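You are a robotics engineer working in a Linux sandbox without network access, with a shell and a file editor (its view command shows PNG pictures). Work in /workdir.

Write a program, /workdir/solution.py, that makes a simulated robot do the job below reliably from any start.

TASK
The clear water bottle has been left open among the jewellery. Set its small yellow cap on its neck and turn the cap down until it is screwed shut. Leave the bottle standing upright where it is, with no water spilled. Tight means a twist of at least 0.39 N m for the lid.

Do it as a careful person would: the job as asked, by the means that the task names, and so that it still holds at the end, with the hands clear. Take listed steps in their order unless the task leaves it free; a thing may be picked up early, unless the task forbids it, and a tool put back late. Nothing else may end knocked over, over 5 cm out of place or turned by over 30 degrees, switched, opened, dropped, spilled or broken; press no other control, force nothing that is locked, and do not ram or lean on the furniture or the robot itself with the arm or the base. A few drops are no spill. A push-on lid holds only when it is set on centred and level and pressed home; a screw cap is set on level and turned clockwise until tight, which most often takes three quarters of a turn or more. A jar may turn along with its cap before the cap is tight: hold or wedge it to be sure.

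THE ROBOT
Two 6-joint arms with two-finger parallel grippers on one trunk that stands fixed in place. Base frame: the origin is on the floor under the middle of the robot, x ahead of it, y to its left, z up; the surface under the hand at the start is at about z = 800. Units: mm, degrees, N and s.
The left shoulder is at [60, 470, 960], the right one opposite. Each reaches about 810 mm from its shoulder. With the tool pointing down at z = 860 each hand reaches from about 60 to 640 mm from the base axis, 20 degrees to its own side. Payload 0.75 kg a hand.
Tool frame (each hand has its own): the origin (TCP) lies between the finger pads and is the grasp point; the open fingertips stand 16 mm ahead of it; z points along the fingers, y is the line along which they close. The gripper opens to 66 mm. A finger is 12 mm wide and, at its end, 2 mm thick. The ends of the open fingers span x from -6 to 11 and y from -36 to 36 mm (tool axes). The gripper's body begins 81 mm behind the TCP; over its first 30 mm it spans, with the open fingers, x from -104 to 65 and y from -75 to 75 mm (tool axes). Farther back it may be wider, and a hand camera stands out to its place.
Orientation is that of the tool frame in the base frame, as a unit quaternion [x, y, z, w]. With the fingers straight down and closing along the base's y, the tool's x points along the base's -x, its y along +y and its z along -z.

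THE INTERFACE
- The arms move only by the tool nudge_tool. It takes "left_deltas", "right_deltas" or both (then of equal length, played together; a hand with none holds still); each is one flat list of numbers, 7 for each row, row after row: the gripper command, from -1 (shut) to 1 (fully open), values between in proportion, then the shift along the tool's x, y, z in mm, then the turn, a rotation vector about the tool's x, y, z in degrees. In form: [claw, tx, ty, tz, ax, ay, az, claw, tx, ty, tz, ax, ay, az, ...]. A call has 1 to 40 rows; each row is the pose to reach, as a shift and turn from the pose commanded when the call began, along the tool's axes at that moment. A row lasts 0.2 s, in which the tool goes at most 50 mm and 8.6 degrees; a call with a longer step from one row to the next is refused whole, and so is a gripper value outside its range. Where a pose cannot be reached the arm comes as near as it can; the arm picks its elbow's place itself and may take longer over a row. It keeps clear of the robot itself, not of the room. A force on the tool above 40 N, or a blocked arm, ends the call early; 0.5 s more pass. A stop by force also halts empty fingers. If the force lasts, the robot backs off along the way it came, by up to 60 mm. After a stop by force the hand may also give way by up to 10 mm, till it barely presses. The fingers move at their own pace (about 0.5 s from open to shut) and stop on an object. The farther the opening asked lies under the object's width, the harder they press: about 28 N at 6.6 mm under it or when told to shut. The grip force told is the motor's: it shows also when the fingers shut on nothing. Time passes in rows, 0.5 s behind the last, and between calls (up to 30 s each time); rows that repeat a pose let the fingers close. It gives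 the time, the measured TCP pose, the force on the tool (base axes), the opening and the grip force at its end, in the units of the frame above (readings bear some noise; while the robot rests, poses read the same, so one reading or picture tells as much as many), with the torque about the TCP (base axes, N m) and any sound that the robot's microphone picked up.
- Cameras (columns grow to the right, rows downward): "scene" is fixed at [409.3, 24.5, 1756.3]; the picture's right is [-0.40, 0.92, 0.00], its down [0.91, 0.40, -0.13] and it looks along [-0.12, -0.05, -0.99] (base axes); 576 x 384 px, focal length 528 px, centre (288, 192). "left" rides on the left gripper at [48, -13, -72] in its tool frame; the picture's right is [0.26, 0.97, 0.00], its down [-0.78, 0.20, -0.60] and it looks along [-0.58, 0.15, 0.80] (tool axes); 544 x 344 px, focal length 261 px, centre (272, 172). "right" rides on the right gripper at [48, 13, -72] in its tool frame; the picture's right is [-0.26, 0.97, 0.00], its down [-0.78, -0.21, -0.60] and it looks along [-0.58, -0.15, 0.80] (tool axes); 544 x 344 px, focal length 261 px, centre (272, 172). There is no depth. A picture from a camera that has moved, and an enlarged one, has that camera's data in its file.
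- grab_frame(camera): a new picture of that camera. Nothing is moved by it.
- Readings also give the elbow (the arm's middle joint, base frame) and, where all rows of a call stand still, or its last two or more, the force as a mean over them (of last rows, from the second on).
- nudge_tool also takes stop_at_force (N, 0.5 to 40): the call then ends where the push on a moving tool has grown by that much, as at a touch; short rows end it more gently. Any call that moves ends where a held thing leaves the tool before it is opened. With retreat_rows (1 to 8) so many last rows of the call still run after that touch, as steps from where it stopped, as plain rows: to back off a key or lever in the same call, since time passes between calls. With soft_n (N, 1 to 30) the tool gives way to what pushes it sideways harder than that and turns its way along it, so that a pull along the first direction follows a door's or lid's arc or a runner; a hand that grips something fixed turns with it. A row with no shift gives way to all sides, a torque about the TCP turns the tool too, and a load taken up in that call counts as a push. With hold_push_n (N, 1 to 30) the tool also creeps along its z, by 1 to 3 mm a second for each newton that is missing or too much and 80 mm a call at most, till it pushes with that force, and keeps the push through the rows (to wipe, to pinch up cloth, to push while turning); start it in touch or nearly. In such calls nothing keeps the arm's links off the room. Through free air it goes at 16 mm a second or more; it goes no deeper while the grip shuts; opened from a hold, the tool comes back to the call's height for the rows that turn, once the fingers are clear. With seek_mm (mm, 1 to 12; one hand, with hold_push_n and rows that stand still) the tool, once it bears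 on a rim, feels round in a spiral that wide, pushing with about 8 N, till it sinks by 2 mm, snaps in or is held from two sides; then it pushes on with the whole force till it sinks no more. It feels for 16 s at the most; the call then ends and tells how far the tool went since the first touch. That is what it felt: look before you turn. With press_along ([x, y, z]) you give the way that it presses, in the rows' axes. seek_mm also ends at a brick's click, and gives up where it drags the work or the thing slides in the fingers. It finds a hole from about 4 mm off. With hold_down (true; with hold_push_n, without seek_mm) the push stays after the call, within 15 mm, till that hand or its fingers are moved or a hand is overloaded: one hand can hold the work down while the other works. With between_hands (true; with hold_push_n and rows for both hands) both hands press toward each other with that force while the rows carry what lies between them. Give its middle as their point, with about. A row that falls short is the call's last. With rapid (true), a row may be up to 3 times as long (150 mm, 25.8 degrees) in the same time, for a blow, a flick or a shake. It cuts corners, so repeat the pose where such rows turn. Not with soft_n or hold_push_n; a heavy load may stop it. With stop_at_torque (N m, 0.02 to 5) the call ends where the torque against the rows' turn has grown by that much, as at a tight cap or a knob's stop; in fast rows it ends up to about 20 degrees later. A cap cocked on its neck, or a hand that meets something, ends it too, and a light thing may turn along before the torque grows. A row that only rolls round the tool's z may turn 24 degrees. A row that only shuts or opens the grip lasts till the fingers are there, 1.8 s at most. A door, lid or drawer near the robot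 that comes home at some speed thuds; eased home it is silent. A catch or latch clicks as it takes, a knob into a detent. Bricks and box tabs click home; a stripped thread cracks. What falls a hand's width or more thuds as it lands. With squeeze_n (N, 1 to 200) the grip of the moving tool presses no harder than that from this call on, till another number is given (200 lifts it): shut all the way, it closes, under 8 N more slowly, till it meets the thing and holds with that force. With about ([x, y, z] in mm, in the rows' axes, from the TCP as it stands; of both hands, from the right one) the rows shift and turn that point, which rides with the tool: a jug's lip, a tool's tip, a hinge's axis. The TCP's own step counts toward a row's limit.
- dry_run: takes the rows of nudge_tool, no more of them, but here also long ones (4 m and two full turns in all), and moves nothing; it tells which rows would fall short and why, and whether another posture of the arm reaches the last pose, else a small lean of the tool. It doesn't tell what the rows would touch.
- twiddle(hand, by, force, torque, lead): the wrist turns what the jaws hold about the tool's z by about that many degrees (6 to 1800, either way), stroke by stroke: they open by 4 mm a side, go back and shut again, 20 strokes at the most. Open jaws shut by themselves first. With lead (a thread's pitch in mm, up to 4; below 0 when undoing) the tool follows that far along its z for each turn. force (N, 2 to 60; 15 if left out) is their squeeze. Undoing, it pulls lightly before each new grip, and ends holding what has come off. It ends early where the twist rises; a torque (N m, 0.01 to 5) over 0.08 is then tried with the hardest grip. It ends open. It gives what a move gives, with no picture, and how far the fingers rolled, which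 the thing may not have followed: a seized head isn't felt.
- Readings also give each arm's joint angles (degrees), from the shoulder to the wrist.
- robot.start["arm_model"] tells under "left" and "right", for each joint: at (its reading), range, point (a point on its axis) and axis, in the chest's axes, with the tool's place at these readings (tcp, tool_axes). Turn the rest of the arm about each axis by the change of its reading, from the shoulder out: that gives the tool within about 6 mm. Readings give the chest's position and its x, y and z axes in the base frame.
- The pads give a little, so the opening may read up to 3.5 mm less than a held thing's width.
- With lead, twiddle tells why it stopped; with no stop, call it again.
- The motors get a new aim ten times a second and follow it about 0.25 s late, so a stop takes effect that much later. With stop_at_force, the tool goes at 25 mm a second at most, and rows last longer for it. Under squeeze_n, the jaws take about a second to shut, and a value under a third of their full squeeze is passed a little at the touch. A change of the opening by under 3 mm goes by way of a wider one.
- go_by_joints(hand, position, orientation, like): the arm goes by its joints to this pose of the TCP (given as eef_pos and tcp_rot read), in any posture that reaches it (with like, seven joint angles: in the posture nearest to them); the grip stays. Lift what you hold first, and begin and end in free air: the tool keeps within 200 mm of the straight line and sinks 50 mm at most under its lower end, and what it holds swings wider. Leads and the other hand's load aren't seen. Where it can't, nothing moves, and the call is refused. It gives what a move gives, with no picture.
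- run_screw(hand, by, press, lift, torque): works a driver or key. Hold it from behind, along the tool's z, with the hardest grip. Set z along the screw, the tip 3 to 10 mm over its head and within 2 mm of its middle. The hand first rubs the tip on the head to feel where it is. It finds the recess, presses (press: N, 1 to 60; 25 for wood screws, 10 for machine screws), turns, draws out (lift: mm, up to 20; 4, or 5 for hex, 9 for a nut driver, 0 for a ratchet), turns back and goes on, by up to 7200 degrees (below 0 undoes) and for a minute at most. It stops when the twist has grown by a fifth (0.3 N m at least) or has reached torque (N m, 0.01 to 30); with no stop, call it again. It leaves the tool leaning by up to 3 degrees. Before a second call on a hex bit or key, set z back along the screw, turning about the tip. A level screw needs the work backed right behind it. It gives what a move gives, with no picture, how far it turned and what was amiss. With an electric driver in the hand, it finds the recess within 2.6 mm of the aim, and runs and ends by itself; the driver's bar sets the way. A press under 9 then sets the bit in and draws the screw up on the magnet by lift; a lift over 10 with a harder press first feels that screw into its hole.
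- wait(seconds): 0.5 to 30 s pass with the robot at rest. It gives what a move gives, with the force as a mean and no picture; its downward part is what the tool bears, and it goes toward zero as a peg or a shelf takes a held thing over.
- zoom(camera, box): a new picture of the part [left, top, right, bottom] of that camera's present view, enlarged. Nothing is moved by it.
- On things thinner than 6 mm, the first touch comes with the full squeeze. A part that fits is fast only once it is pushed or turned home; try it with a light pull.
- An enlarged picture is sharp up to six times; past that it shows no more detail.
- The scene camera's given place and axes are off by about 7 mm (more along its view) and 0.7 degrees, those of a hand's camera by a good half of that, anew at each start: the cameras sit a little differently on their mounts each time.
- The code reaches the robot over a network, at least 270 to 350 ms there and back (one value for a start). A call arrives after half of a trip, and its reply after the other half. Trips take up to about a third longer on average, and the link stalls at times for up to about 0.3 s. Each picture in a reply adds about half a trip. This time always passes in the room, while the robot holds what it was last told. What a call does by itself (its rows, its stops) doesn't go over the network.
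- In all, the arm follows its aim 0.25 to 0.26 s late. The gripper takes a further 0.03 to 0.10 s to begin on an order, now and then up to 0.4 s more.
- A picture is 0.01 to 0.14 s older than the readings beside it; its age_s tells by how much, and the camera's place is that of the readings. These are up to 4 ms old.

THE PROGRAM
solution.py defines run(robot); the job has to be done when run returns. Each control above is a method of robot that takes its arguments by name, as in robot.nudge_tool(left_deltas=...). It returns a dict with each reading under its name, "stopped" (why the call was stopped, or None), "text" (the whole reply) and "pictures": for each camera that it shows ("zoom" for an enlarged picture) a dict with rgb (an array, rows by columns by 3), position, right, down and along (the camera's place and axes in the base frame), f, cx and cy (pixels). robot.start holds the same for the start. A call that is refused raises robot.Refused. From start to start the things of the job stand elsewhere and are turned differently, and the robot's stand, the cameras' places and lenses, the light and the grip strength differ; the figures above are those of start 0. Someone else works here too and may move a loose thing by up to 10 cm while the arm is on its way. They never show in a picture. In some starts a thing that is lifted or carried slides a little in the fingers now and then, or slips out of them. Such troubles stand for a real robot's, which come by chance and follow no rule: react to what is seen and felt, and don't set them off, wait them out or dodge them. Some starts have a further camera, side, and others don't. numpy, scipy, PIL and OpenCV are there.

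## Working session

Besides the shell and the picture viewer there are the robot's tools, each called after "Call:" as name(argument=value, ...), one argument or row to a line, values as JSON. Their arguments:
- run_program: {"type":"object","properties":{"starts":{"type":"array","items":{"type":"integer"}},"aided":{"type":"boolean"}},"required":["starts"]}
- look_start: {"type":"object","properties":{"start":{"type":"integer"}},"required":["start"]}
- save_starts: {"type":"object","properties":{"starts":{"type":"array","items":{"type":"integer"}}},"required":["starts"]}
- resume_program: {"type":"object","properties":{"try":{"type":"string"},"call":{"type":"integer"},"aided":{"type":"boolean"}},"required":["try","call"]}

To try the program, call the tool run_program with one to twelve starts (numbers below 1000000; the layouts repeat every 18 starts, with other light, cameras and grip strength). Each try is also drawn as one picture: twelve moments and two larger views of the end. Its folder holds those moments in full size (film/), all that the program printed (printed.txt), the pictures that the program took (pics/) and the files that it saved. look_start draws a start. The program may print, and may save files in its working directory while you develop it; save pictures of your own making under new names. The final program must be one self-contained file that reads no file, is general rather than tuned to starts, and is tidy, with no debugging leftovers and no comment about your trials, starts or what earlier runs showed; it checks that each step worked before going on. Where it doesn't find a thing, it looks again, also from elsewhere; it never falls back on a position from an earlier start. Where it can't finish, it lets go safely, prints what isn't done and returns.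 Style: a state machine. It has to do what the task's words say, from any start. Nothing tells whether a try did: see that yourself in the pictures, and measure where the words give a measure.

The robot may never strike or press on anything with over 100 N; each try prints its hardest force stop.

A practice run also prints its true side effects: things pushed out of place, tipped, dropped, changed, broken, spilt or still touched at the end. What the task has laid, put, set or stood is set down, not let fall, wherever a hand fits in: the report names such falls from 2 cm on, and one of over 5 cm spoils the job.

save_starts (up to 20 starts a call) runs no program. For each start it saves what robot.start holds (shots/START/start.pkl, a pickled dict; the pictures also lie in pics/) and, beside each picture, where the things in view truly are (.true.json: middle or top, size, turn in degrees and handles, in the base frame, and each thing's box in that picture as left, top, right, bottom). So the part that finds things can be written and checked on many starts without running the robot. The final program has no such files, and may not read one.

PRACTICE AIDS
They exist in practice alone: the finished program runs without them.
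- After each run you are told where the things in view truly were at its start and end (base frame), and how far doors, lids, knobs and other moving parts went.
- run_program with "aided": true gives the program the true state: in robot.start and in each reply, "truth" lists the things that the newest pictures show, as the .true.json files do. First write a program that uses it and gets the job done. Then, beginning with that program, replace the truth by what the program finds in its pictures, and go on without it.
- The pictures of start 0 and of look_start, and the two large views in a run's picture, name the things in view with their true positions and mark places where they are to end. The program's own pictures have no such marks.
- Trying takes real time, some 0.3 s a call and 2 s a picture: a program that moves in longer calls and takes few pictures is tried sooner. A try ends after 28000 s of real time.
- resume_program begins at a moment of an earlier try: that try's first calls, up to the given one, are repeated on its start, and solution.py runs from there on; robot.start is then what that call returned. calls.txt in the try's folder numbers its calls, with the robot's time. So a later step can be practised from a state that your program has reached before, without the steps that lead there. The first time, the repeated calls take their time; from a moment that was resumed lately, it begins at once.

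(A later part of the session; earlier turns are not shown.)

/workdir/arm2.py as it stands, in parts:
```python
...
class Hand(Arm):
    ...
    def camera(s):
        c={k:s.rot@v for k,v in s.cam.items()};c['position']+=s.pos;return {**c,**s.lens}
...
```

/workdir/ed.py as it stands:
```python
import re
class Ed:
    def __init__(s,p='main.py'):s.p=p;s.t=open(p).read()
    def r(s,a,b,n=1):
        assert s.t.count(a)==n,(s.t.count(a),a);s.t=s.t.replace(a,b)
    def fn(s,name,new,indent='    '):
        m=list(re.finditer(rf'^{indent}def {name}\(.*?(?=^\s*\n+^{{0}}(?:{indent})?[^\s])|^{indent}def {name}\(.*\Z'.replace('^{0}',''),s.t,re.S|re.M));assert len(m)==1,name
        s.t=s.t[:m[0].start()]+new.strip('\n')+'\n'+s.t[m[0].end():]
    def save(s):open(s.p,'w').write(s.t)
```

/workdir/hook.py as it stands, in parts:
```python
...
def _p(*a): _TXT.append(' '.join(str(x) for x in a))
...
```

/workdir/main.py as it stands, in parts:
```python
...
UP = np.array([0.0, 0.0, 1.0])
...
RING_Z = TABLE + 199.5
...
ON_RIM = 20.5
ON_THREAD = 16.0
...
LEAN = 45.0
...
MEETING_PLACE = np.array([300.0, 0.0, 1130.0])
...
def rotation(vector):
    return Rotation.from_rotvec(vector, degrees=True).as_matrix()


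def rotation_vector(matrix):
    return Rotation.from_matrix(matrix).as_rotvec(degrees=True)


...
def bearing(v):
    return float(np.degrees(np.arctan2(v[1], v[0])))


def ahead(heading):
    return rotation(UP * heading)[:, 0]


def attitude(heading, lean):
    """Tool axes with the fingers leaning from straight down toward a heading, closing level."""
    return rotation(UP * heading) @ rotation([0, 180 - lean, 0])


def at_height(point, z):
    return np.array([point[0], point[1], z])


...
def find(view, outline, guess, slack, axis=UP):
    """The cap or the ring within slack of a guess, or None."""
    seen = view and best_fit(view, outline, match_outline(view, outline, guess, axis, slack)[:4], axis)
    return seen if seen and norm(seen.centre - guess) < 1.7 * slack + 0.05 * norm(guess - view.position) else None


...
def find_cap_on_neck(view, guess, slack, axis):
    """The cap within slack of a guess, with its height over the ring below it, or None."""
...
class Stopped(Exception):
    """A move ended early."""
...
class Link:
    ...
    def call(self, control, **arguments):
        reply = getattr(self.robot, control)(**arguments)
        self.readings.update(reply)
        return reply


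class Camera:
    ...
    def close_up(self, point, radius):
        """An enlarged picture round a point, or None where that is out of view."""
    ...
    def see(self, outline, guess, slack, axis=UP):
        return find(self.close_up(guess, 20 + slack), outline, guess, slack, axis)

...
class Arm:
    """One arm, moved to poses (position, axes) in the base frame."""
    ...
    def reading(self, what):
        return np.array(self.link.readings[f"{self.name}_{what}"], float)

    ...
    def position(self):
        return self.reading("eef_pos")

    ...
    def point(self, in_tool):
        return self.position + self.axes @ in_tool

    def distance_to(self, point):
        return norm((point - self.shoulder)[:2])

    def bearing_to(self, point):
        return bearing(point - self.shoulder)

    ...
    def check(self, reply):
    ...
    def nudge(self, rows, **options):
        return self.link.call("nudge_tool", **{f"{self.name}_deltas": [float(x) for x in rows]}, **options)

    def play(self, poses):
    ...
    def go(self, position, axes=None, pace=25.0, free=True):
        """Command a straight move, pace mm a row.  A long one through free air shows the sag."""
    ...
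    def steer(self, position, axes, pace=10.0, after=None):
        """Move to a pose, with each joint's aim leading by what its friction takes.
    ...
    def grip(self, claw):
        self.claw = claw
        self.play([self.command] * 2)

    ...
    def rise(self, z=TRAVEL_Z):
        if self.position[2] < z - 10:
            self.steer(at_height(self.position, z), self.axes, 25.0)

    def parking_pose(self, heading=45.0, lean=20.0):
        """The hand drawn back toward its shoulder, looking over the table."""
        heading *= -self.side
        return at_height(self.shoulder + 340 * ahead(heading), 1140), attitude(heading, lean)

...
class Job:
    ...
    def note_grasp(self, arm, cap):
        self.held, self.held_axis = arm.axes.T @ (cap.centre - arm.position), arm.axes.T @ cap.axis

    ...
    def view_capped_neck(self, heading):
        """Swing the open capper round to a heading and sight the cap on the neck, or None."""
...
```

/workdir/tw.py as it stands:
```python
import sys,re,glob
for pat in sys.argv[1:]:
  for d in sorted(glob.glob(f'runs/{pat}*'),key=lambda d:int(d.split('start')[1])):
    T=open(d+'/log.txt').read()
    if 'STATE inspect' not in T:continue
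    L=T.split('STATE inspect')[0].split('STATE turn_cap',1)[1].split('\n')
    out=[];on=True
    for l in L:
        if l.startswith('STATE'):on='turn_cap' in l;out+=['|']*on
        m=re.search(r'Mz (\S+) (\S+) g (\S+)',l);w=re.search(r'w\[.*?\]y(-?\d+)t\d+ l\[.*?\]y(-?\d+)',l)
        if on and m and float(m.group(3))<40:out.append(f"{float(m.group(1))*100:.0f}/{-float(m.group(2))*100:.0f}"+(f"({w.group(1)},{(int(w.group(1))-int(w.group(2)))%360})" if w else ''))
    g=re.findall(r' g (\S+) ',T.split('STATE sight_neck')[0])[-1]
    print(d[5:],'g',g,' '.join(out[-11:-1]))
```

View /tmp/m.png

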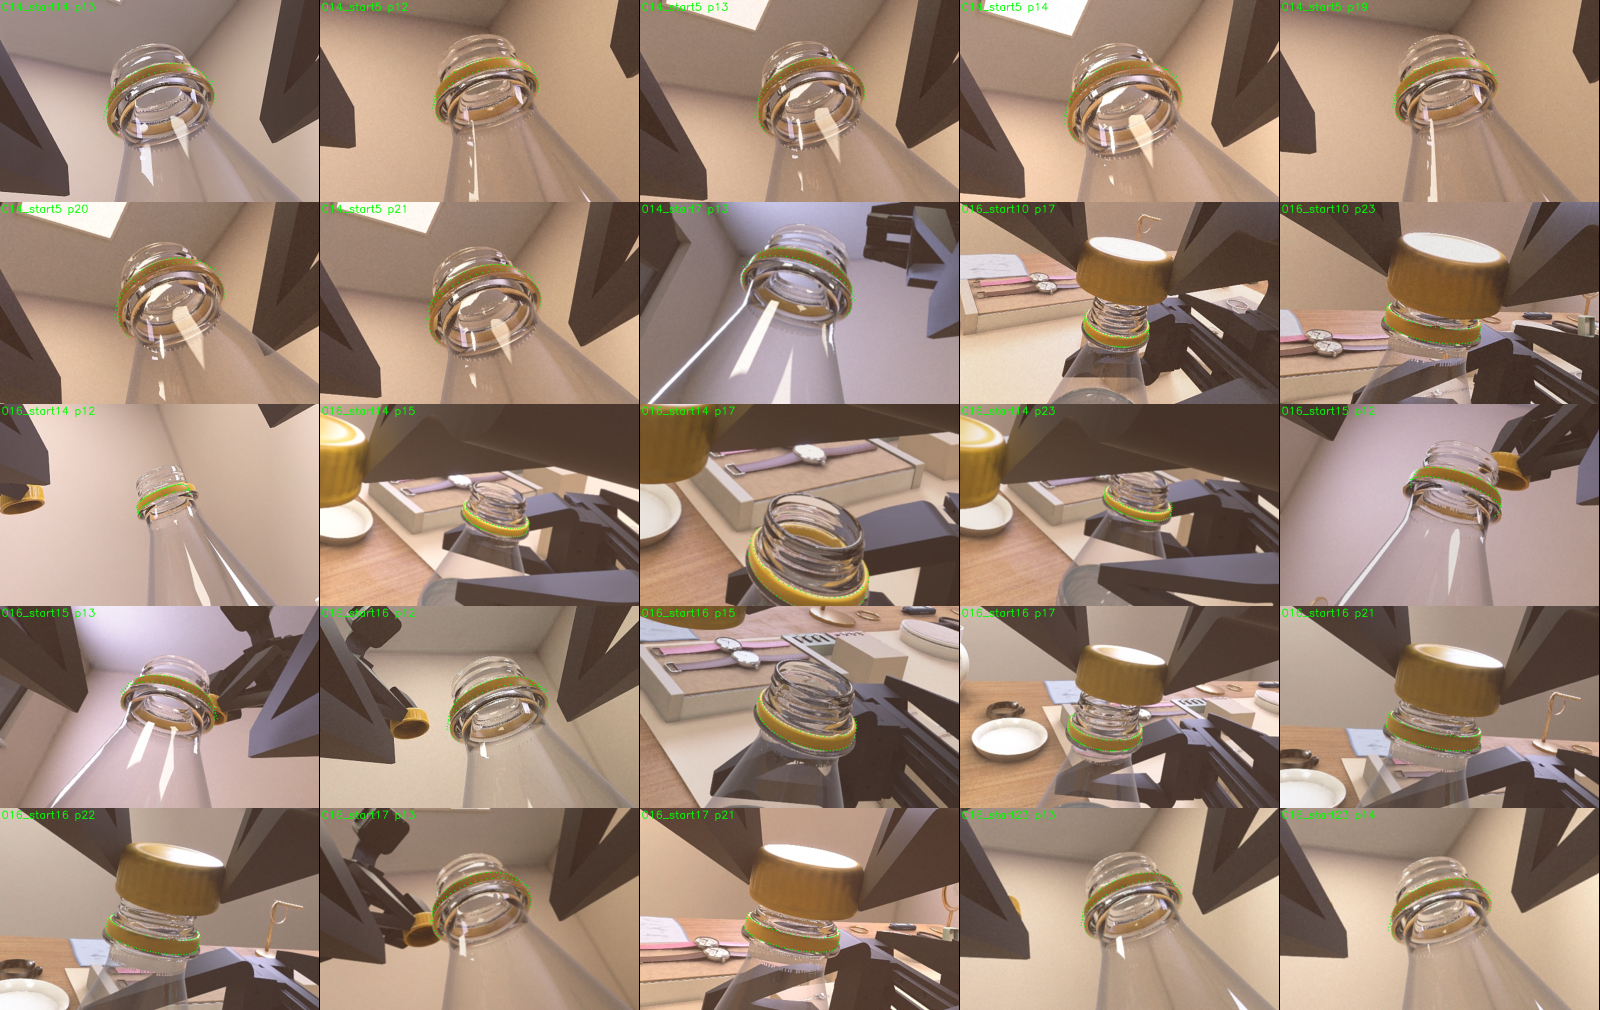

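```bash
cd /workdir && python tw.py 016; awk '/STATE hold_bottle/,/STATE sight_neck/' runs/016_start15/log.txt | tail -9 | cut -c1-190;  awk '/STATE regrip/{n++} n>=1' runs/016_start15/log.txt | grep -E "^#|STATE turn" | sed -E 's/ e \[[^]]*\]//; s/ q \[[^]]*\]//; s/^#[0-9]+ \S+ //' | awk '!/g 59/' | cut -c1-150 | head -52
```

```text
016_start14 g 39.8 -11/3(8,302) 26/-0(8,313) 28/4(8,324) 31/1(8,335) 38/6(8,340) 37/4(8,340) | 34/49(7,350) 65/53(7,354) 73/54(6,356)
016_start15 g 45.9 15/-23(-123,191) | 24/-18(-123,201) 54/5(-123,212) 63/11(-124,214) 72/20(-125,217) 72/17(-125,221) 62/27(-128,221) 71/31(-130,222) 60/30(-133,222)
#31 46.3 l [498.2 -69.6 983.3] miss [-1.1 0.3 -10.2] e [3.5 -0.3 -23.2] h-79 F [17 -15 -7] Mz 0.18 -0.06 g 66.0 q [41 47 70 -61 -45 52] w[477 -88 907]y-114t1 l[467 -195 1064]y-76t3
 p14 left ring [503.5 -76.2 991.9] d [4.2 -6.3 4.4] tilt [0.1 -0.8] 0.68 0.77 tool [-8.8 3.9 7.4]
#33 48.1 l [504. -76.4 1000.4] miss [0.5 -0.2 2.5] e [0.2 2.2 5.1] h-79 F [-15 13 3] Mz -0.22 -0.03 g 66.0 q [41 47 66 -62 -44 54] w[477 -88 907]y-114t1 l[468 -195 1064]y-76t3
 p15 left ring [502.8 -76. 993.1] d [-0.8 0.2 1.1] tilt [0.3 -1.5] 0.70 0.68 tool [7.3 -1.2 -0.7]
#35 51.1 l [500. -77.1 947.2] miss [-3. -1.1 -4.9] e [2.5 -0.8 8.9] h-79 F [1 -2 5] Mz 0.18 -0.06 g 66.0 q [41 52 68 -58 -47 47] w[477 -88 907]y-114t1 l[468 -195 1064]y-76t3
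#36 52.8 l [504.5 -74.1 943.8] miss [1.5 1.9 -8.3] e [-1.7 -1.7 -24.2] h-78 F [16 -15 -9] Mz -0.24 -0.05 g 66.0 q [41 52 68 -58 -46 47] w[477 -88 907]y-114t1 l[468 -195 1064]y-76t3
#37 54.2 l [505.5 -75.3 955.] miss [2.5 0.7 2.9] e [1.9 1.8 -28.5] h-78 F [1 -2 -9] Mz 0.32 -0.08 g 66.0 q [41 52 67 -58 -46 47] w[477 -88 907]y-114t1 l[468 -195 1064]y-76t3
#38 56.1 l [504.6 -76.4 957.3] e [1. 0.7 -26.2] h-78 F [10 -8 -2] Mz -0.01 -0.02 g 45.9 q [41 52 67 -58 -46 47] w[477 -88 907]y-114t1 l[468 -195 1064]y-76t3
STATE sight_neck 56.1 turned 0 twist 0.00 heads -79 85 2 drift [0. 0. 0.]
r [477.4 -94.2 1031.3] h85 F [8 4 8] Mz 0.19 -0.06 g 30.3 w[475 -87 907]y-116t2 l[473 -87 1013]y-76t2
STATE turn_cap 89.0 turned 0 twist 0.00 heads -79 85 2 drift [-0. 0.2 0.2]
r [476.7 -95.4 1029.3] miss [-0.5 0.3 4.4] h75 F [16 8 3] Mz 0.21 -0.02 g 30.6 w[475 -88 907]y-117t2 l[472 -88 1013]y-86t2
r [476.1 -96.4 1026.7] miss [-0.9 0.6 4.3] h64 F [15 9 2] Mz 0.23 -0.08 g 30.3 w[475 -88 907]y-117t2 l[471 -88 1013]y-97t2
r [476.2 -98. 1023.5] miss [-0.7 0.3 3.5] h52 F [15 9 2] Mz 0.16 0.02 g 30.6 w[474 -87 907]y-117t2 l[472 -89 1013]y-107t2
r [476.7 -100.6 1020.7] miss [-0.1 -1.1 3.1] h41 F [13 9 4] Mz 0.09 -0.05 g 30.6 w[474 -87 907]y-117t2 l[472 -89 1013]y-118t2
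r [478.5 -102.2 1018.7] miss [1.6 -1.5 3.6] h30 F [-9 -12 0] Mz 0.08 0.23 g 30.3 w[475 -86 907]y-117t2 l[473 -88 1013]y-128t2
r [478.8 -102.9 1017.7] miss [1.7 -1.1 5.] h19 F [-8 -13 0] Mz 0.18 0.18 g 30.3 w[475 -85 907]y-117t2 l[473 -88 1013]y-139t2
r [478.3 -102.9 1017.] miss [0.9 -0. 6.7] h8 F [-9 -13 0] Mz 0.18 0.21 g 30.3 w[475 -85 907]y-118t2 l[474 -88 1013]y-149t2
r [478. -102.7 1016.6] miss [0.4 0.8 7.7] h2 F [-10 -13 1] Mz 0.23 0.12 g 30.3 w[476 -84 907]y-120t2 l[474 -88 1013]y-155t2
r [477.9 -103. 1016.7] miss [-0.1 -0.3 -0.4] h2 F [-3 -3 -3] Mz 0.15 0.12 g 30.3 w[475 -84 908]y-120t2 l[474 -88 1013]y-155t2
r [478.2 -95.8 1032.3] h85 F [0 2 -2] Mz -0.34 0.08 g 30.6 w[476 -84 908]y-121t2 l[473 -87 1013]y-156t2
STATE turn_cap 117.9 turned 83 twist 0.11 heads -79 85 2 drift [-0. 0.2 0.2]
r [476.8 -97.2 1030.3] miss [-1.2 0.3 4.3] h75 F [15 8 2] Mz 0.26 -0.23 g 30.6 w[475 -84 907]y-121t3 l[472 -88 1013]y-166t3
r [476.2 -97.8 1027.4] miss [-1.6 1.3 3.7] h64 F [15 10 3] Mz 0.27 -0.10 g 30.6 w[475 -84 907]y-122t3 l[472 -88 1013]y-177t3
r [475.9 -99.1 1024.3] miss [-1.8 1.5 2.8] h53 F [14 10 1] Mz 0.16 -0.13 g 30.6 w[475 -84 907]y-122t3 l[472 -89 1013]y173t3
r [476.2 -101.5 1021.3] miss [-1.4 0.5 2.1] h42 F [14 11 2] Mz 0.11 0.01 g 30.6 w[475 -84 908]y-122t3 l[472 -89 1013]y163t3
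r [477.6 -103.4 1019.7] miss [-0.1 -0. 2.7] h31 F [-11 -12 0] Mz 0.11 -0.09 g 30.6 w[475 -84 908]y-122t3 l[473 -89 1013]y152t3
r [478.2 -104.5 1018.9] miss [0.4 0.2 4.2] h20 F [-10 -12 0] Mz 0.16 -0.08 g 30.6 w[475 -83 908]y-122t3 l[474 -89 1013]y141t4
r [478.1 -104.4 1017.8] miss [0.1 1.5 5.3] h9 F [-10 -12 0] Mz 0.21 -0.16 g 30.6 w[475 -82 908]y-122t4 l[475 -89 1012]y131t4
r [477.5 -104.3 1017.3] miss [-0.6 2.3 6.] h3 F [-10 -12 0] Mz 0.24 -0.15 g 30.6 w[475 -82 908]y-122t4 l[475 -89 1012]y125t4
r [477.2 -104.6 1017.4] miss [-0.3 -0.3 -0.4] h3 F [0 0 -1] Mz -0.03 -0.03 g 30.6 w[475 -82 908]y-122t4 l[474 -89 1012]y125t4
r [479.6 -96.9 1029.3] h85 F [-1 1 4] Mz -0.29 -0.06 g 30.6 w[475 -82 908]y-122t4 l[474 -89 1012]y125t4
STATE turn_cap 145.2 turned 166 twist 0.18 heads -79 85 2 drift [-0. 0.2 0.2]
r [478.9 -97.6 1027.3] miss [-0.6 0.8 4.3] h74 F [16 8 3] Mz 0.20 0.11 g 30.3 w[475 -82 908]y-122t4 l[474 -89 1012]y114t4
r [478. -98.4 1024.6] miss [-1.5 1.4 3.9] h64 F [15 8 1] Mz 0.22 0.02 g 30.3 w[474 -83 908]y-122t4 l[473 -90 1012]y104t4
r [478. -99.3 1021.5] miss [-1.5 1.8 3.1] h53 F [13 9 1] Mz 0.21 -0.19 g 30.6 w[474 -83 908]y-122t4 l[473 -90 1012]y93t4
r [478.6 -101.5 1018.4] miss [-1.1 0.9 2.2] h42 F [14 10 2] Mz 0.12 -0.07 g 30.6 w[474 -82 908]y-122t4 l[474 -90 1012]y83t4
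r [480.2 -104. 1016.3] miss [0.3 -0.4 2.4] h31 F [-12 -12 0] Mz 0.06 0.13 g 30.6 w[474 -82 908]y-123t4 l[475 -90 1012]y73t5
r [480.9 -104.6 1015.3] miss [0.7 0.2 3.7] h20 F [-9 -14 1] Mz 0.20 0.05 g 30.6 w[475 -81 908]y-123t4 l[476 -89 1012]y62t5
r [480.5 -104.4 1014.7] miss [-0.2 1.6 5.4] h9 F [-10 -13 1] Mz 0.23 0.01 g 30.6 w[475 -81 908]y-123t4 l[476 -89 1012]y52t5
r [480.5 -104. 1014.2] miss [-0.5 2.6 6.1] h3 F [-11 -12 0] Mz 0.31 -0.04 g 30.6 w[475 -81 908]y-123t4 l[477 -89 1012]y46t5
r [480.4 -104.1 1014.2] miss [-0.1 -0.1 -0.5] h4 F [-4 -7 -5] Mz 0.15 0.23 g 30.6 w[475 -81 908]y-123t4 l[476 -89 1012]y46t5
r [481.5 -97.1 1028.3] h85 F [1 1 5] Mz -0.22 0.03 g 30.3 w[474 -81 908]y-123t5 l[475 -89 1012]y46t5
STATE turn_cap 171.8 turned 249 twist 0.18 heads -79 85 2 drift [-0. 0.2 0.2]
r [480.8 -97.7 1026.6] miss [-0.6 1. 4.5] h75 F [17 7 2] Mz 0.24 0.18 g 30.3 w[474 -81 908]y-123t5 l[475 -90 1011]y36t5
r [479.7 -98.4 1024.] miss [-1.6 1.7 4.1] h64 F [14 8 1] Mz 0.54 -0.05 g 30.3 w[474 -81 908]y-123t5 l[474 -90 1011]y25t5
r [479.7 -98.5 1022.8] miss [-1.6 2.1 3.7] h61 F [14 7 2] Mz 0.63 -0.11 g 30.3 w[474 -81 908]y-124t5 l[474 -90 1011]y22t5
r [479.1 -98.9 1021.7] miss [-2.2 2.2 3.4] h57 F [14 8 0] Mz 0.72 -0.20 g 30.3 w[474 -81 908]y-125t5 l[474 -90 1011]y18t5
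r [479.2 -99.6 1020.4] miss [-2.1 2. 2.9] h53 F [14 9 1] Mz 0.72 -0.17 g 30.3 w[474 -81 908]y-125t5 l[474 -90 1011]y14t5
r [478.9 -99.1 1019.3] miss [-2.5 3. 2.6] h49 F [13 9 0] Mz 0.62 -0.27 g 30.3 w[475 -81 908]y-128t5 l[474 -89 1011]y11t5
r [478.6 -99.5 1018.] miss [-2.8 3. 2.1] h45 F [13 10 0] Mz 0.71 -0.31 g 30.3 w[475 -81 908]y-130t4 l[474 -89 1011]y8t5
r [478.2 -100.2 1016.9] miss [-3.3 2.8 1.8] h41 F [6 4 -3] Mz 0.60 -0.30 g 30.3 w[475 -81 908]y-133t4 l[473 -89 1011]y5t5
r [478. -100.4 1016.9] miss [-0.2 -0.2 -0.5] h42 F [-5 -2 -8] Mz -0.16 0.21 g 30.3 w[475 -81 908]y-133t5 l[473 -89 1011]y5t5
l [503.9 -77.3 977.5] h-78 F [0 -1 0] Mz 0.17 -0.01 g 66.0 w[474 -72 907]y-132t1 l[472 -71 1011]y7t1
l [505.5 -77.1 975.3] miss [1.6 0.2 -4.2] h-78 F [8 -6 -8] Mz -0.06 0.02 g 66.0 w[474 -72 907]y-132t1 l[472 -73 1010]y7t1
l [489.9 -1.5 982.9] h-78 F [14 -11 -8] Mz 0.27 -0.04 g 66.0 w[474 -72 907]y-132t1 l[472 -73 1010]y7t1
l [370.9 50.3 1011.4] h-54 F [7 -10 -9] Mz -0.07 0.03 g 66.0 w[474 -72 907]y-132t1 l[472 -73 1010]y7t1
l [342. 86. 1109.] h-54 F [-11 12 -9] Mz 0.03 0.04 g 66.0 w[474 -72 907]y-132t1 l[472 -73 1010]y7t1
l [302.7 227.6 1137.9] h-45 F [8 -9 6] Mz 0.05 0.01 g 66.0 w[474 -72 907]y-132t1 l[472 -73 1010]y7t1
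```

```bash
cd /workdir && awk '/STATE let_go_safely/{n++} n>=1' runs/016_start5/log.txt | sed -E 's/ F \[[^]]*\] Mz \S+ \S+//' | cut -c1-420 | head -12; echo; awk '/STATE hand_over/{n++} n>=1' runs/016_start16/log.txt | sed -E 's/ F \[[^]]*\] Mz \S+ \S+//' | cut -c1-420; grep -n "STATE" runs/016_start16/log.txt | tail -7 | cut -c1-40; grep -B1 "STATE locate" runs/016_start16/log.txt | cut -c1-30
```

```text
STATE let_go_safely 312.5 turned 0 twist 0.00 heads 61 -20 -60 drift [0. 0. 0.]
#212 313.7 l [612.8 97.5 1088.5] miss [0.6 0.7 3.5] e [-1.6 2.1 6.5] h-34 g 30.1 q [34 35 46 1 50 0] w[614 95 907]y116t1 l[616 92 1072]y-83t1
#213 316.7 l [301.7 228.7 1141.4] e [1.2 -0.7 1.4] h-45 g 30.1 q [45 -15 93 0 82 0] w[614 95 907]y116t1 l[299 229 1122]y-98t29
#214 318.1 r [599. 108.4 963.] e [-4.4 6.7 6.8] h61 g 66.0 q [42 70 28 -66 -21 63] w[613 97 906]y116t0 l[298 230 1122]y-98t29
#215 320.2 r [599.6 110.2 989.5] miss [0.6 1.8 10.] e [-3.6 6.8 -19.3] h62 g 66.0 q [42 70 24 -73 -20 73] w[613 97 906]y116t0 l[297 230 1122]y-98t29
#216 322.2 r [563.7 39.5 997.6] e [-1.6 6.5 -11.2] h62 g 66.0 q [39 47 70 -41 -36 36] w[613 97 906]y116t0 l[297 231 1121]y-98t29
#217 324.7 r [431.5 -101. 1021.2] e [2.8 2.7 1.7] h46 g 66.0 q [44 12 125 -2 -46 4] w[613 97 906]y116t0 l[297 231 1121]y-98t29
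#218 326.8 r [419.3 -113.3 1045.3] e [18.9 18.6 -59.7] h46 g 66.0 q [44 -1 117 -46 -4 47] w[613 97 906]y116t0 l[297 231 1122]y-98t29 right hand out of reach, approached as far as the arm can: row 5 (row 5: the arm can't take that pose from this posture; short by 8.0 mm and 6.0 degrees)
#219 327.9 l [299.6 230.5 1141.] e [-0.9 1.1 1.] h-45 g 30.0 q [45 -16 93 0 82 0] w[613 97 906]y116t0 l[297 231 1122]y-98t29
#220 331.3 l [377.9 -76.4 1089.3] e [-2.1 3.6 4.3] h-36 g 29.9 q [66 32 49 -25 61 35] w[613 97 906]y116t0 l[379 -84 1071]y-84t5
#221 332.9 l [379.5 -79. 1045.3] e [-3. -1.8 198.1] h-36 g 0.0 q [66 32 56 -27 54 39] w[613 97 906]y116t0 l[385 -64 807]y1t180 heard: thud stopped in row 4 (left hand): the held thing left the tool; the commanded pose is now the measured one
#222 334.4 r [421.9 -112.4 1079.2] miss [2.1 1.8 -5.8] e [0.8 0.6 -10.9] h46 g 66.0 q [43 -3 113 -139 -6 140] w[613 97 906]y116t0 l[385 -63 806]y0t180

STATE hand_over 185.3 turned 0 twist 0.00 heads 80 -1 -79 drift [0. 0. 0.]
#109 187.4 r [300.6 6.9 1110.5] e [0.6 6.9 -19.5] h41 g 30.7 q [71 10 78 -25 56 37] w[486 127 906]y86t0 l[313 -7 1089]y-156t173
STATE let_go_safely 187.4 turned 0 twist 0.00 heads 80 -1 -79 drift [0. 0. 0.]
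#110 188.8 l [301.6 229.2 1137.] e [1.3 -0.3 -3.] h-45 g 66.0 q [45 -15 94 0 82 0] w[486 127 906]y86t0 l[312 -8 1089]y-156t173
#111 194.9 r [112.3 29. 1107.3] e [-187.8 258.7 -32.7] h-149 g 30.4 q [82 32 111 174 109 -59] w[486 127 906]y86t0 l[145 17 1124]y-128t41 right hand out of reach, approached as far as the arm can: row 26 (row 26: joint 4 at its end (1 is at the shoulder); short by 10.0 mm and 7.0 degrees)
#112 199.6 r [300.6 -228.1 1128.4] e [0.5 1.6 -11.6] h45 g 30.4 q [45 -14 94 0 82 0] w[486 127 906]y86t0 l[296 -236 1115]y-149t150
#113 200.7 r [300.8 -228.2 1129.3] e [0.7 1.5 -10.7] h45 g 30.4 q [45 -14 94 0 82 0] w[486 127 906]y86t0 l[296 -236 1115]y-149t150
END 200.7 mount [6.2 0.6 -2.5] [1. 0.8 -2.5] cpu 17
102:STATE locate 144.3 turned 0 twist 0.
105:STATE pick_cap 144.3 turned 0 twist 
115:STATE locate 161.8 turned 0 twist 0.
118:STATE pick_cap 161.8 turned 0 twist 
133:STATE carry_cap 182.8 turned 0 twist
135:STATE hand_over 185.3 turned 0 twist
137:STATE let_go_safely 187.4 turned 0 t
#3 6.2 r [301.6 -228.6 1135.9]
STATE locate 6.2 turned 0 twis
--
#80 144.3 r [303.6 -224.9 1131
STATE locate 144.3 turned 0 tw
--
#91 161.8 l [302. 228.4 1131.2
STATE locate 161.8 turned 0 tw
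```

```bash
cd /workdir && cat > x2.py <<'E'
def EXP(j):
    L,R=j.arms;rb=j.link.robot
    R.command=(MEETING_PLACE.copy(),attitude(R.bearing_to(MEETING_PLACE)-22,45))
    def gj(a,p,ax,like=None):
        try:
            k={} if like is None else dict(like=like)
            j.link.call('go_by_joints',hand=a.name,position=list(map(float,p)),orientation=Rotation.from_matrix(ax).as_quat().tolist(),**k);a.command=(np.array(p,float),ax);return True
        except rb.Refused as r:_p('REFUSED',like,r);return False
    easy=[45,-15,0,93,0,83,0]
    # gate by joints
    base=L.shoulder+450*ahead(-20)
    gj(L,at_height(base,1020),attitude(-20,90),easy)
    L.go(L.command[0]+[0,0,30]);L.go(L.command[0]+[0,0,30])
    # does a stop of the right reset the left?
    R.nudge([-1,*(R.command[1].T@[0,0,-20]),0,0,0],stop_at_force=2);R.command=R.pose
    L.grip(1);L.go(L.command[0]+[0,0,40])
    gj(L,*L.parking_pose(),easy)
    L.go(L.command[0]+[0,0,40])
    b=R.bearing_to(MEETING_PLACE)
    for off in(22,35):
        ax=attitude(b-off,135)@rotation([0,0,180])
        o,f=R.command
        _p(off,rb.dry_run(right_deltas=[-1,*map(float,f.T@(MEETING_PLACE-o)),*map(float,rotation_vector(f.T@ax))])['text'][:500])
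    ax=attitude(b-35,135)@rotation([0,0,180])
    ok=gj(R,MEETING_PLACE+[0,0,100],ax,[60,0,0,100,-150,85,0])
    if ok:
        R.go(MEETING_PLACE);R.go(MEETING_PLACE+[0,0,100]);gj(R,*R.parking_pose(),easy)
E
cat main.py hook.py x2.py > solution.py
```

```text
(no output)
```

Call:
resume_program(
  try="016_start16",
  call=109,
  aided=true,
)

```text
start 16: the program ran to its end; ended at 207 s after 16 calls; force stops 0; side effects: water bottle/cap is still touched; picture: runs/017_start16/film.png
truly, at the start (base frame, mm): water bottle middle [486.0, 126.0, 906.0], turned 85.0 degrees; lid middle [370.0, -80.0, 806.0], turned -90.0 degrees; green ring dish middle [550.0, 290.0, 809.0], turned -90.0 degrees; rose gold butterfly bracelet chain middle [596.0, -143.0, 844.0]; scale tare key middle [498.0, 414.0, 819.0], slid to -0.0 (shut 0.0, open 2.0)
truly, at the end (base frame, mm): water bottle middle [486.0, 127.0, 906.0], turned 86.0 degrees; lid middle [312.0, -9.0, 1089.0], turned -156.0 degrees; rose gold butterfly bracelet chain middle [596.0, -143.0, 844.0]; silver butterfly bracelet chain middle [634.0, -144.0, 846.0]; silver butterfly bracelet middle [636.0, -181.0, 854.0], turned -88.0 degrees; dull gold band middle [535.0, 305.0, 805.0], turned -80.0 degrees; scale tare key middle [498.0, 414.0, 819.0], slid to -0.0 (shut 0.0, open 2.0); bracelet display block middle [618.0, -182.0, 827.0], turned -90.0 degrees
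truly, parts that move: scale tare key slides from 0 (shut) to 2 (open) mm: -0 at the start, -0 to -0 on the way, -0 at the end; cleaner start key slides from 0 (shut) to 2 (open) mm: -0 at the start, -0 to -0 on the way, -0 at the end; cleaner lid turns from 0 (shut) to 105 (open) degrees: -0 at the start, -0 to -0 on the way, -0 at the end
```

```bash
cd /workdir && cut -c1-520 runs/017_start16/log.txt
```

```text
#1 194.5 l [483.3 315.3 1018.3] e [181.9 85.9 -118.9] h-20 F [4 -3 8] Mz 0.07 -0.09 g 66.0 q [20 2 141 0 -52 0] w[486 127 906]y86t0 l[312 -8 1090]y-156t173
#2 195.8 l [481.1 315.8 1031.1] e [-1.6 -0.2 -18.9] h-20 F [-1 2 -11] Mz 0.00 -0.11 g 66.0 q [20 -2 140 0 -45 0] w[486 127 906]y86t0 l[312 -8 1090]y-156t173
#3 197.1 l [482.1 315.4 1060.9] e [-0.6 -0.6 -19.1] h-20 F [-1 -1 -11] Mz 0.06 -0.08 g 66.0 q [20 -7 138 0 -38 0] w[486 127 906]y86t0 l[312 -9 1090]y-156t173
#4 198.5 r [299.4 4.1 1107.5] e [-0.6 4.1 -22.5] h41 F [-3 -10 -9] Mz 0.07 0.00 g 30.7 q [71 10 79 -25 56 37] w[486 127 906]y86t0 l[311 -9 1087]y-156t173 stopped in row 1 (right hand): the force on the tool changed by as much as was asked; the commanded pose now lies on the row's line, as far along as the tool got
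#5 199.7 l [482.4 315.4 1061.3] e [-0.3 -0.6 -18.7] h-20 F [1 0 -1] Mz 0.03 0.12 g 66.0 q [20 -7 138 0 -38 0] w[486 127 906]y86t0 l[312 -9 1087]y-156t173
#6 201.2 l [484.2 314.5 1088.2] e [1.5 -1.5 -31.8] h-20 F [0 -2 -11] Mz 0.02 0.09 g 66.0 q [20 -11 134 0 -29 0] w[486 127 906]y86t0 l[312 -9 1088]y-156t173
#7 204.4 l [303.1 228.5 1125.2] e [-179.6 -87.5 5.2] h-45 F [1 0 -10] Mz 0.08 0.09 g 66.0 q [45 -14 94 0 82 0] w[486 127 906]y86t0 l[312 -9 1088]y-156t173
#8 205.6 l [300.2 230.9 1173.5] e [-0. 1.4 -6.5] h-45 F [-9 8 -12] Mz 0.08 0.06 g 66.0 q [45 -13 85 0 89 0] w[486 127 906]y86t0 l[312 -9 1089]y-156t173
22 every row is in reach
35 every row is in reach
REFUSED [60, 0, 0, 100, -150, 85, 0] it found no way there; nothing moved
END 205.6 mount [0. 0. 0.] [0. 0. 0.] cpu 1
```

```bash
cd /workdir && python - <<'E'
from ed import Ed
e=Ed()
e.r('''        self.readings = dict(robot.start)

''','''        self.readings = dict(robot.start)
        self.arms = [Arm(self, "left"), Arm(self, "right")]

''')
e.r('''        self.readings.update(reply)
        return reply''','''        self.readings.update(reply)
        if reply.get("stopped"):
            for arm in self.arms:
                arm.command = arm.pose
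        return reply''')
e.r('''"""The robot with its newest readings."""''','''"""The robot with its newest readings.  A stop leaves both arms commanded to where they are."""''')
e.r('''self.arms = [Arm(self.link, "left"), Arm(self.link, "right")]''','self.arms = self.link.arms')
e.r('''            self.command = self.pose
            raise Stopped(reply''','''            raise Stopped(reply''')
e.fn('swing','''
    def swing(self, position, axes):
        """Go by the joints, which takes the wrist through its straight position; else go straight."""
        try:
            reply = self.link.call("go_by_joints", hand=self.name, position=position.tolist(), like=self.easy_posture,
                                   orientation=Rotation.from_matrix(axes).as_quat().tolist())
        except self.link.robot.Refused:
            self.go(position, axes)
        else:
            self.check(reply)
            self.command = (position, axes)
''')
e.fn('feel_in','''
    def feel_in(self, direction):
        """Press lightly along a direction, feeling round until what is held sinks in; else back off."""
        along = self.command[1].T @ direction
        if not self.nudge([self.claw, 0, 0, 0, 0, 0, 0] * 10, hold_push_n=5, seek_mm=5,
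                          press_along=along.tolist())["stopped"]:
            self.go(self.command[0] - 55 * direction, free=False)
            self.swing(*self.pose)  # the command has crept; this sets it anew

    def bear_down(self):
        """Press straight down with a few newtons."""
        goal = (self.position - 24 * UP, self.axes)
        self.steer(*goal, after=goal)
''')
e.fn('park','''
    def offering_pose(self, roll):
        """The hand on its way from leaning down (roll 0) by the outer side to leaning up (roll 180)."""
        heading = self.bearing_to(MEETING_PLACE) + 25 * self.side
        detour = (110 * ahead(heading + 90 * self.side) + 45 * UP) * np.sin(np.radians(roll))
        return MEETING_PLACE + detour, rotation(ahead(heading) * roll * self.side) @ attitude(heading, LEAN)

    def park(self, heading=45.0, lean=20.0):
        if self.axes[2, 2] > 0.3:
            self.go(*self.offering_pose(90))
        if abs(self.axes[2, 1]) > 0.4:
            self.go(*self.parking_pose())
        elif self.axes[2, 2] > -0.3 or abs(self.reading("joint angles")[4]) > 115:
            self.swing(*self.parking_pose())
        self.rise()
        self.go(*self.parking_pose(heading, lean), 35.0)
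''')
e.fn('holder_gate','''
    def holder_gate(self):
        """The pose, level and short of the bottle, by which the holder comes and goes."""
        arm = self.holder
        heading = arm.bearing_to(self.bottle)
        place = arm.shoulder + min(arm.distance_to(self.bottle) - 135, 520) * ahead(heading)
        return at_height(place, RING_Z + 20), attitude(heading, 90)
''')
e.r('''        for pose in reversed(self.holder_gate()):
            arm.go(*pose)
''','''        arm.go(*self.holder_gate())
''')
e.r('''        for pose in self.holder_gate():
            arm.go(*pose)
''','''        arm.swing(*self.holder_gate())
''')
e.r('''        for _ in range(3):
            arm.steer(goal, axes, 8.0)
            if abs((goal - arm.position) @ axes[:, 1]) < 0.8 and abs(goal[2] - arm.position[2]) < 5:
                break
        arm.grip(-1)
        return self.sight_neck if arm.has_bottle else self.relocate_bottle
''','''        for _ in range(3):
            arm.grip(1)
            for _ in range(3):
                arm.steer(goal, axes, 8.0)
                if abs((goal - arm.position) @ axes[:, 1]) < 0.8:
                    break
            arm.grip(-1)
            if not 20 < arm.opening < HOLD_WIDTH - 4:
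                break
            goal = arm.position - min((HOLD_WIDTH - arm.opening) / SHOULDER_TAPER, 20) * axis
        if not arm.has_bottle:
            return self.relocate_bottle
        arm.bear_down()
        self.hold_command = arm.command
        return self.sight_neck
''')
e.r('''HOLD_BELOW_RING = 41.0
''','''HOLD_BELOW_RING = 41.0
HOLD_WIDTH = 51.0           # of the bottle's shoulder there
SHOULDER_TAPER = 0.65       # mm of width for each mm down
''')
e.r('''        self.turn_lean = LEAN
''','''        self.turn_lean = LEAN
        self.hold_command = None            # the holder's command while it holds the bottle down
''')
e.r('''        end = self.view_capped_neck(self.last_heading)
''','''        self.holder.play([self.hold_command])
        end = self.view_capped_neck(self.last_heading)
''')
e.r('(14.0, ((38, 40, 40), (50, 45, 50)))','(14.0, ((44, 35, 38), (60, 42, 50)))')
e.r('''        cap = arm.camera.see(cap_outline, arm.point(self.held), 12.0, arm.axes @ self.held_axis)
        if cap is not None:
            self.note_grasp(arm, cap)
''','''        self.see_held_cap(arm.camera.close_up(arm.point(self.held), 30.0))
''')
e.r('''        cap = find(view, cap_outline, guess, 9.0, arm.axes @ self.held_axis)
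''','''        cap = self.see_held_cap(view)
''')
e.r('''            return None
        self.note_grasp(arm, cap)
        self.ring, self.axis''','''            return None
        self.ring, self.axis''')
e.r('''    def see_cap_over_ring(self, slack):''','''    def see_held_cap(self, view):
        """Sight the cap in the capper's fingers, where it was or has slid to, or None."""
        arm = self.capper
        cap = best_of(find(view, cap_outline, arm.point(self.held), slack, arm.axes @ self.held_axis)
                      for slack in (2.2, 9.0))
        if cap is None or cap.fit < 0.6:
            return None
        self.note_grasp(arm, cap)
        return cap

    def cap_is_seated(self):
        """Whether cap and ring, seen as one body, show the held cap down on the thread."""
        guess = self.capper.point(self.held)
        cap = find_cap_on_neck(self.capper.camera.close_up(guess - 6 * self.axis, 28.0), guess, 4.0, self.axis)
        return cap is not None and (cap.over_ring or ON_RIM) < ON_THREAD + 1

    def see_cap_over_ring(self, slack):''')
e.r('if height < ON_THREAD and aside < 3.5:','if height < ON_THREAD + 1 and aside < 4 and self.cap_is_seated():')
e.r('''    return max(sightings, key=lambda seen: seen.fit + 0.3 * seen.contrast, default=None)''','''    return best_of(sightings)''')
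e.r('''def best_fit(view''','''def best_of(sightings):
    return max(filter(None, sightings), key=lambda seen: seen.fit + 0.3 * seen.contrast, default=None)


def best_fit(view''')
e.r('''    sightings = [find(view, cap_outline, guess, slack, axis) for axis in (UP, -UP)]
    return max(filter(None, sightings), key=lambda cap: cap.contrast + cap.fit, default=None)''','''    return best_of(find(view, cap_outline, guess, slack, axis) for axis in (UP, -UP))''')
e.r('''        heading = giver.bearing_to(MEETING_PLACE) + 22 * giver.side
        axes = attitude(heading, 180 - LEAN) @ rotation([0, 0, 180])
        giver.go(MEETING_PLACE, attitude(heading, LEAN))
        giver.swing(MEETING_PLACE - axes @ self.held, axes)
        heading += 90 * giver.side
''','''        giver.go(*giver.offering_pose(90))
        place, axes = giver.offering_pose(180)
        giver.go(place - axes @ self.held, axes)
        heading = bearing(axes[:, 2]) + 90 * giver.side
''')
e.save()
h=Ed('hook.py')
h.r("                o=[b for b","                if control=='go_by_joints':_p('SWING')\n                o=[b for b")
h.save()
E
python -c "
from main import *
for s in (1,-1):
    b=bearing(MEETING_PLACE-np.array([60,470*s,960]));print(s,b,b+25*s,b+25*s+90*s,'taker bearing',-b)
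"; cat main.py hook.py > solution.py; awk 'length>120' main.py
```

```text
1 -62.94940299291389 -37.94940299291389 52.05059700708611 taker bearing 62.94940299291389
-1 62.94940299291389 37.94940299291389 -52.05059700708611 taker bearing -62.94940299291389
```

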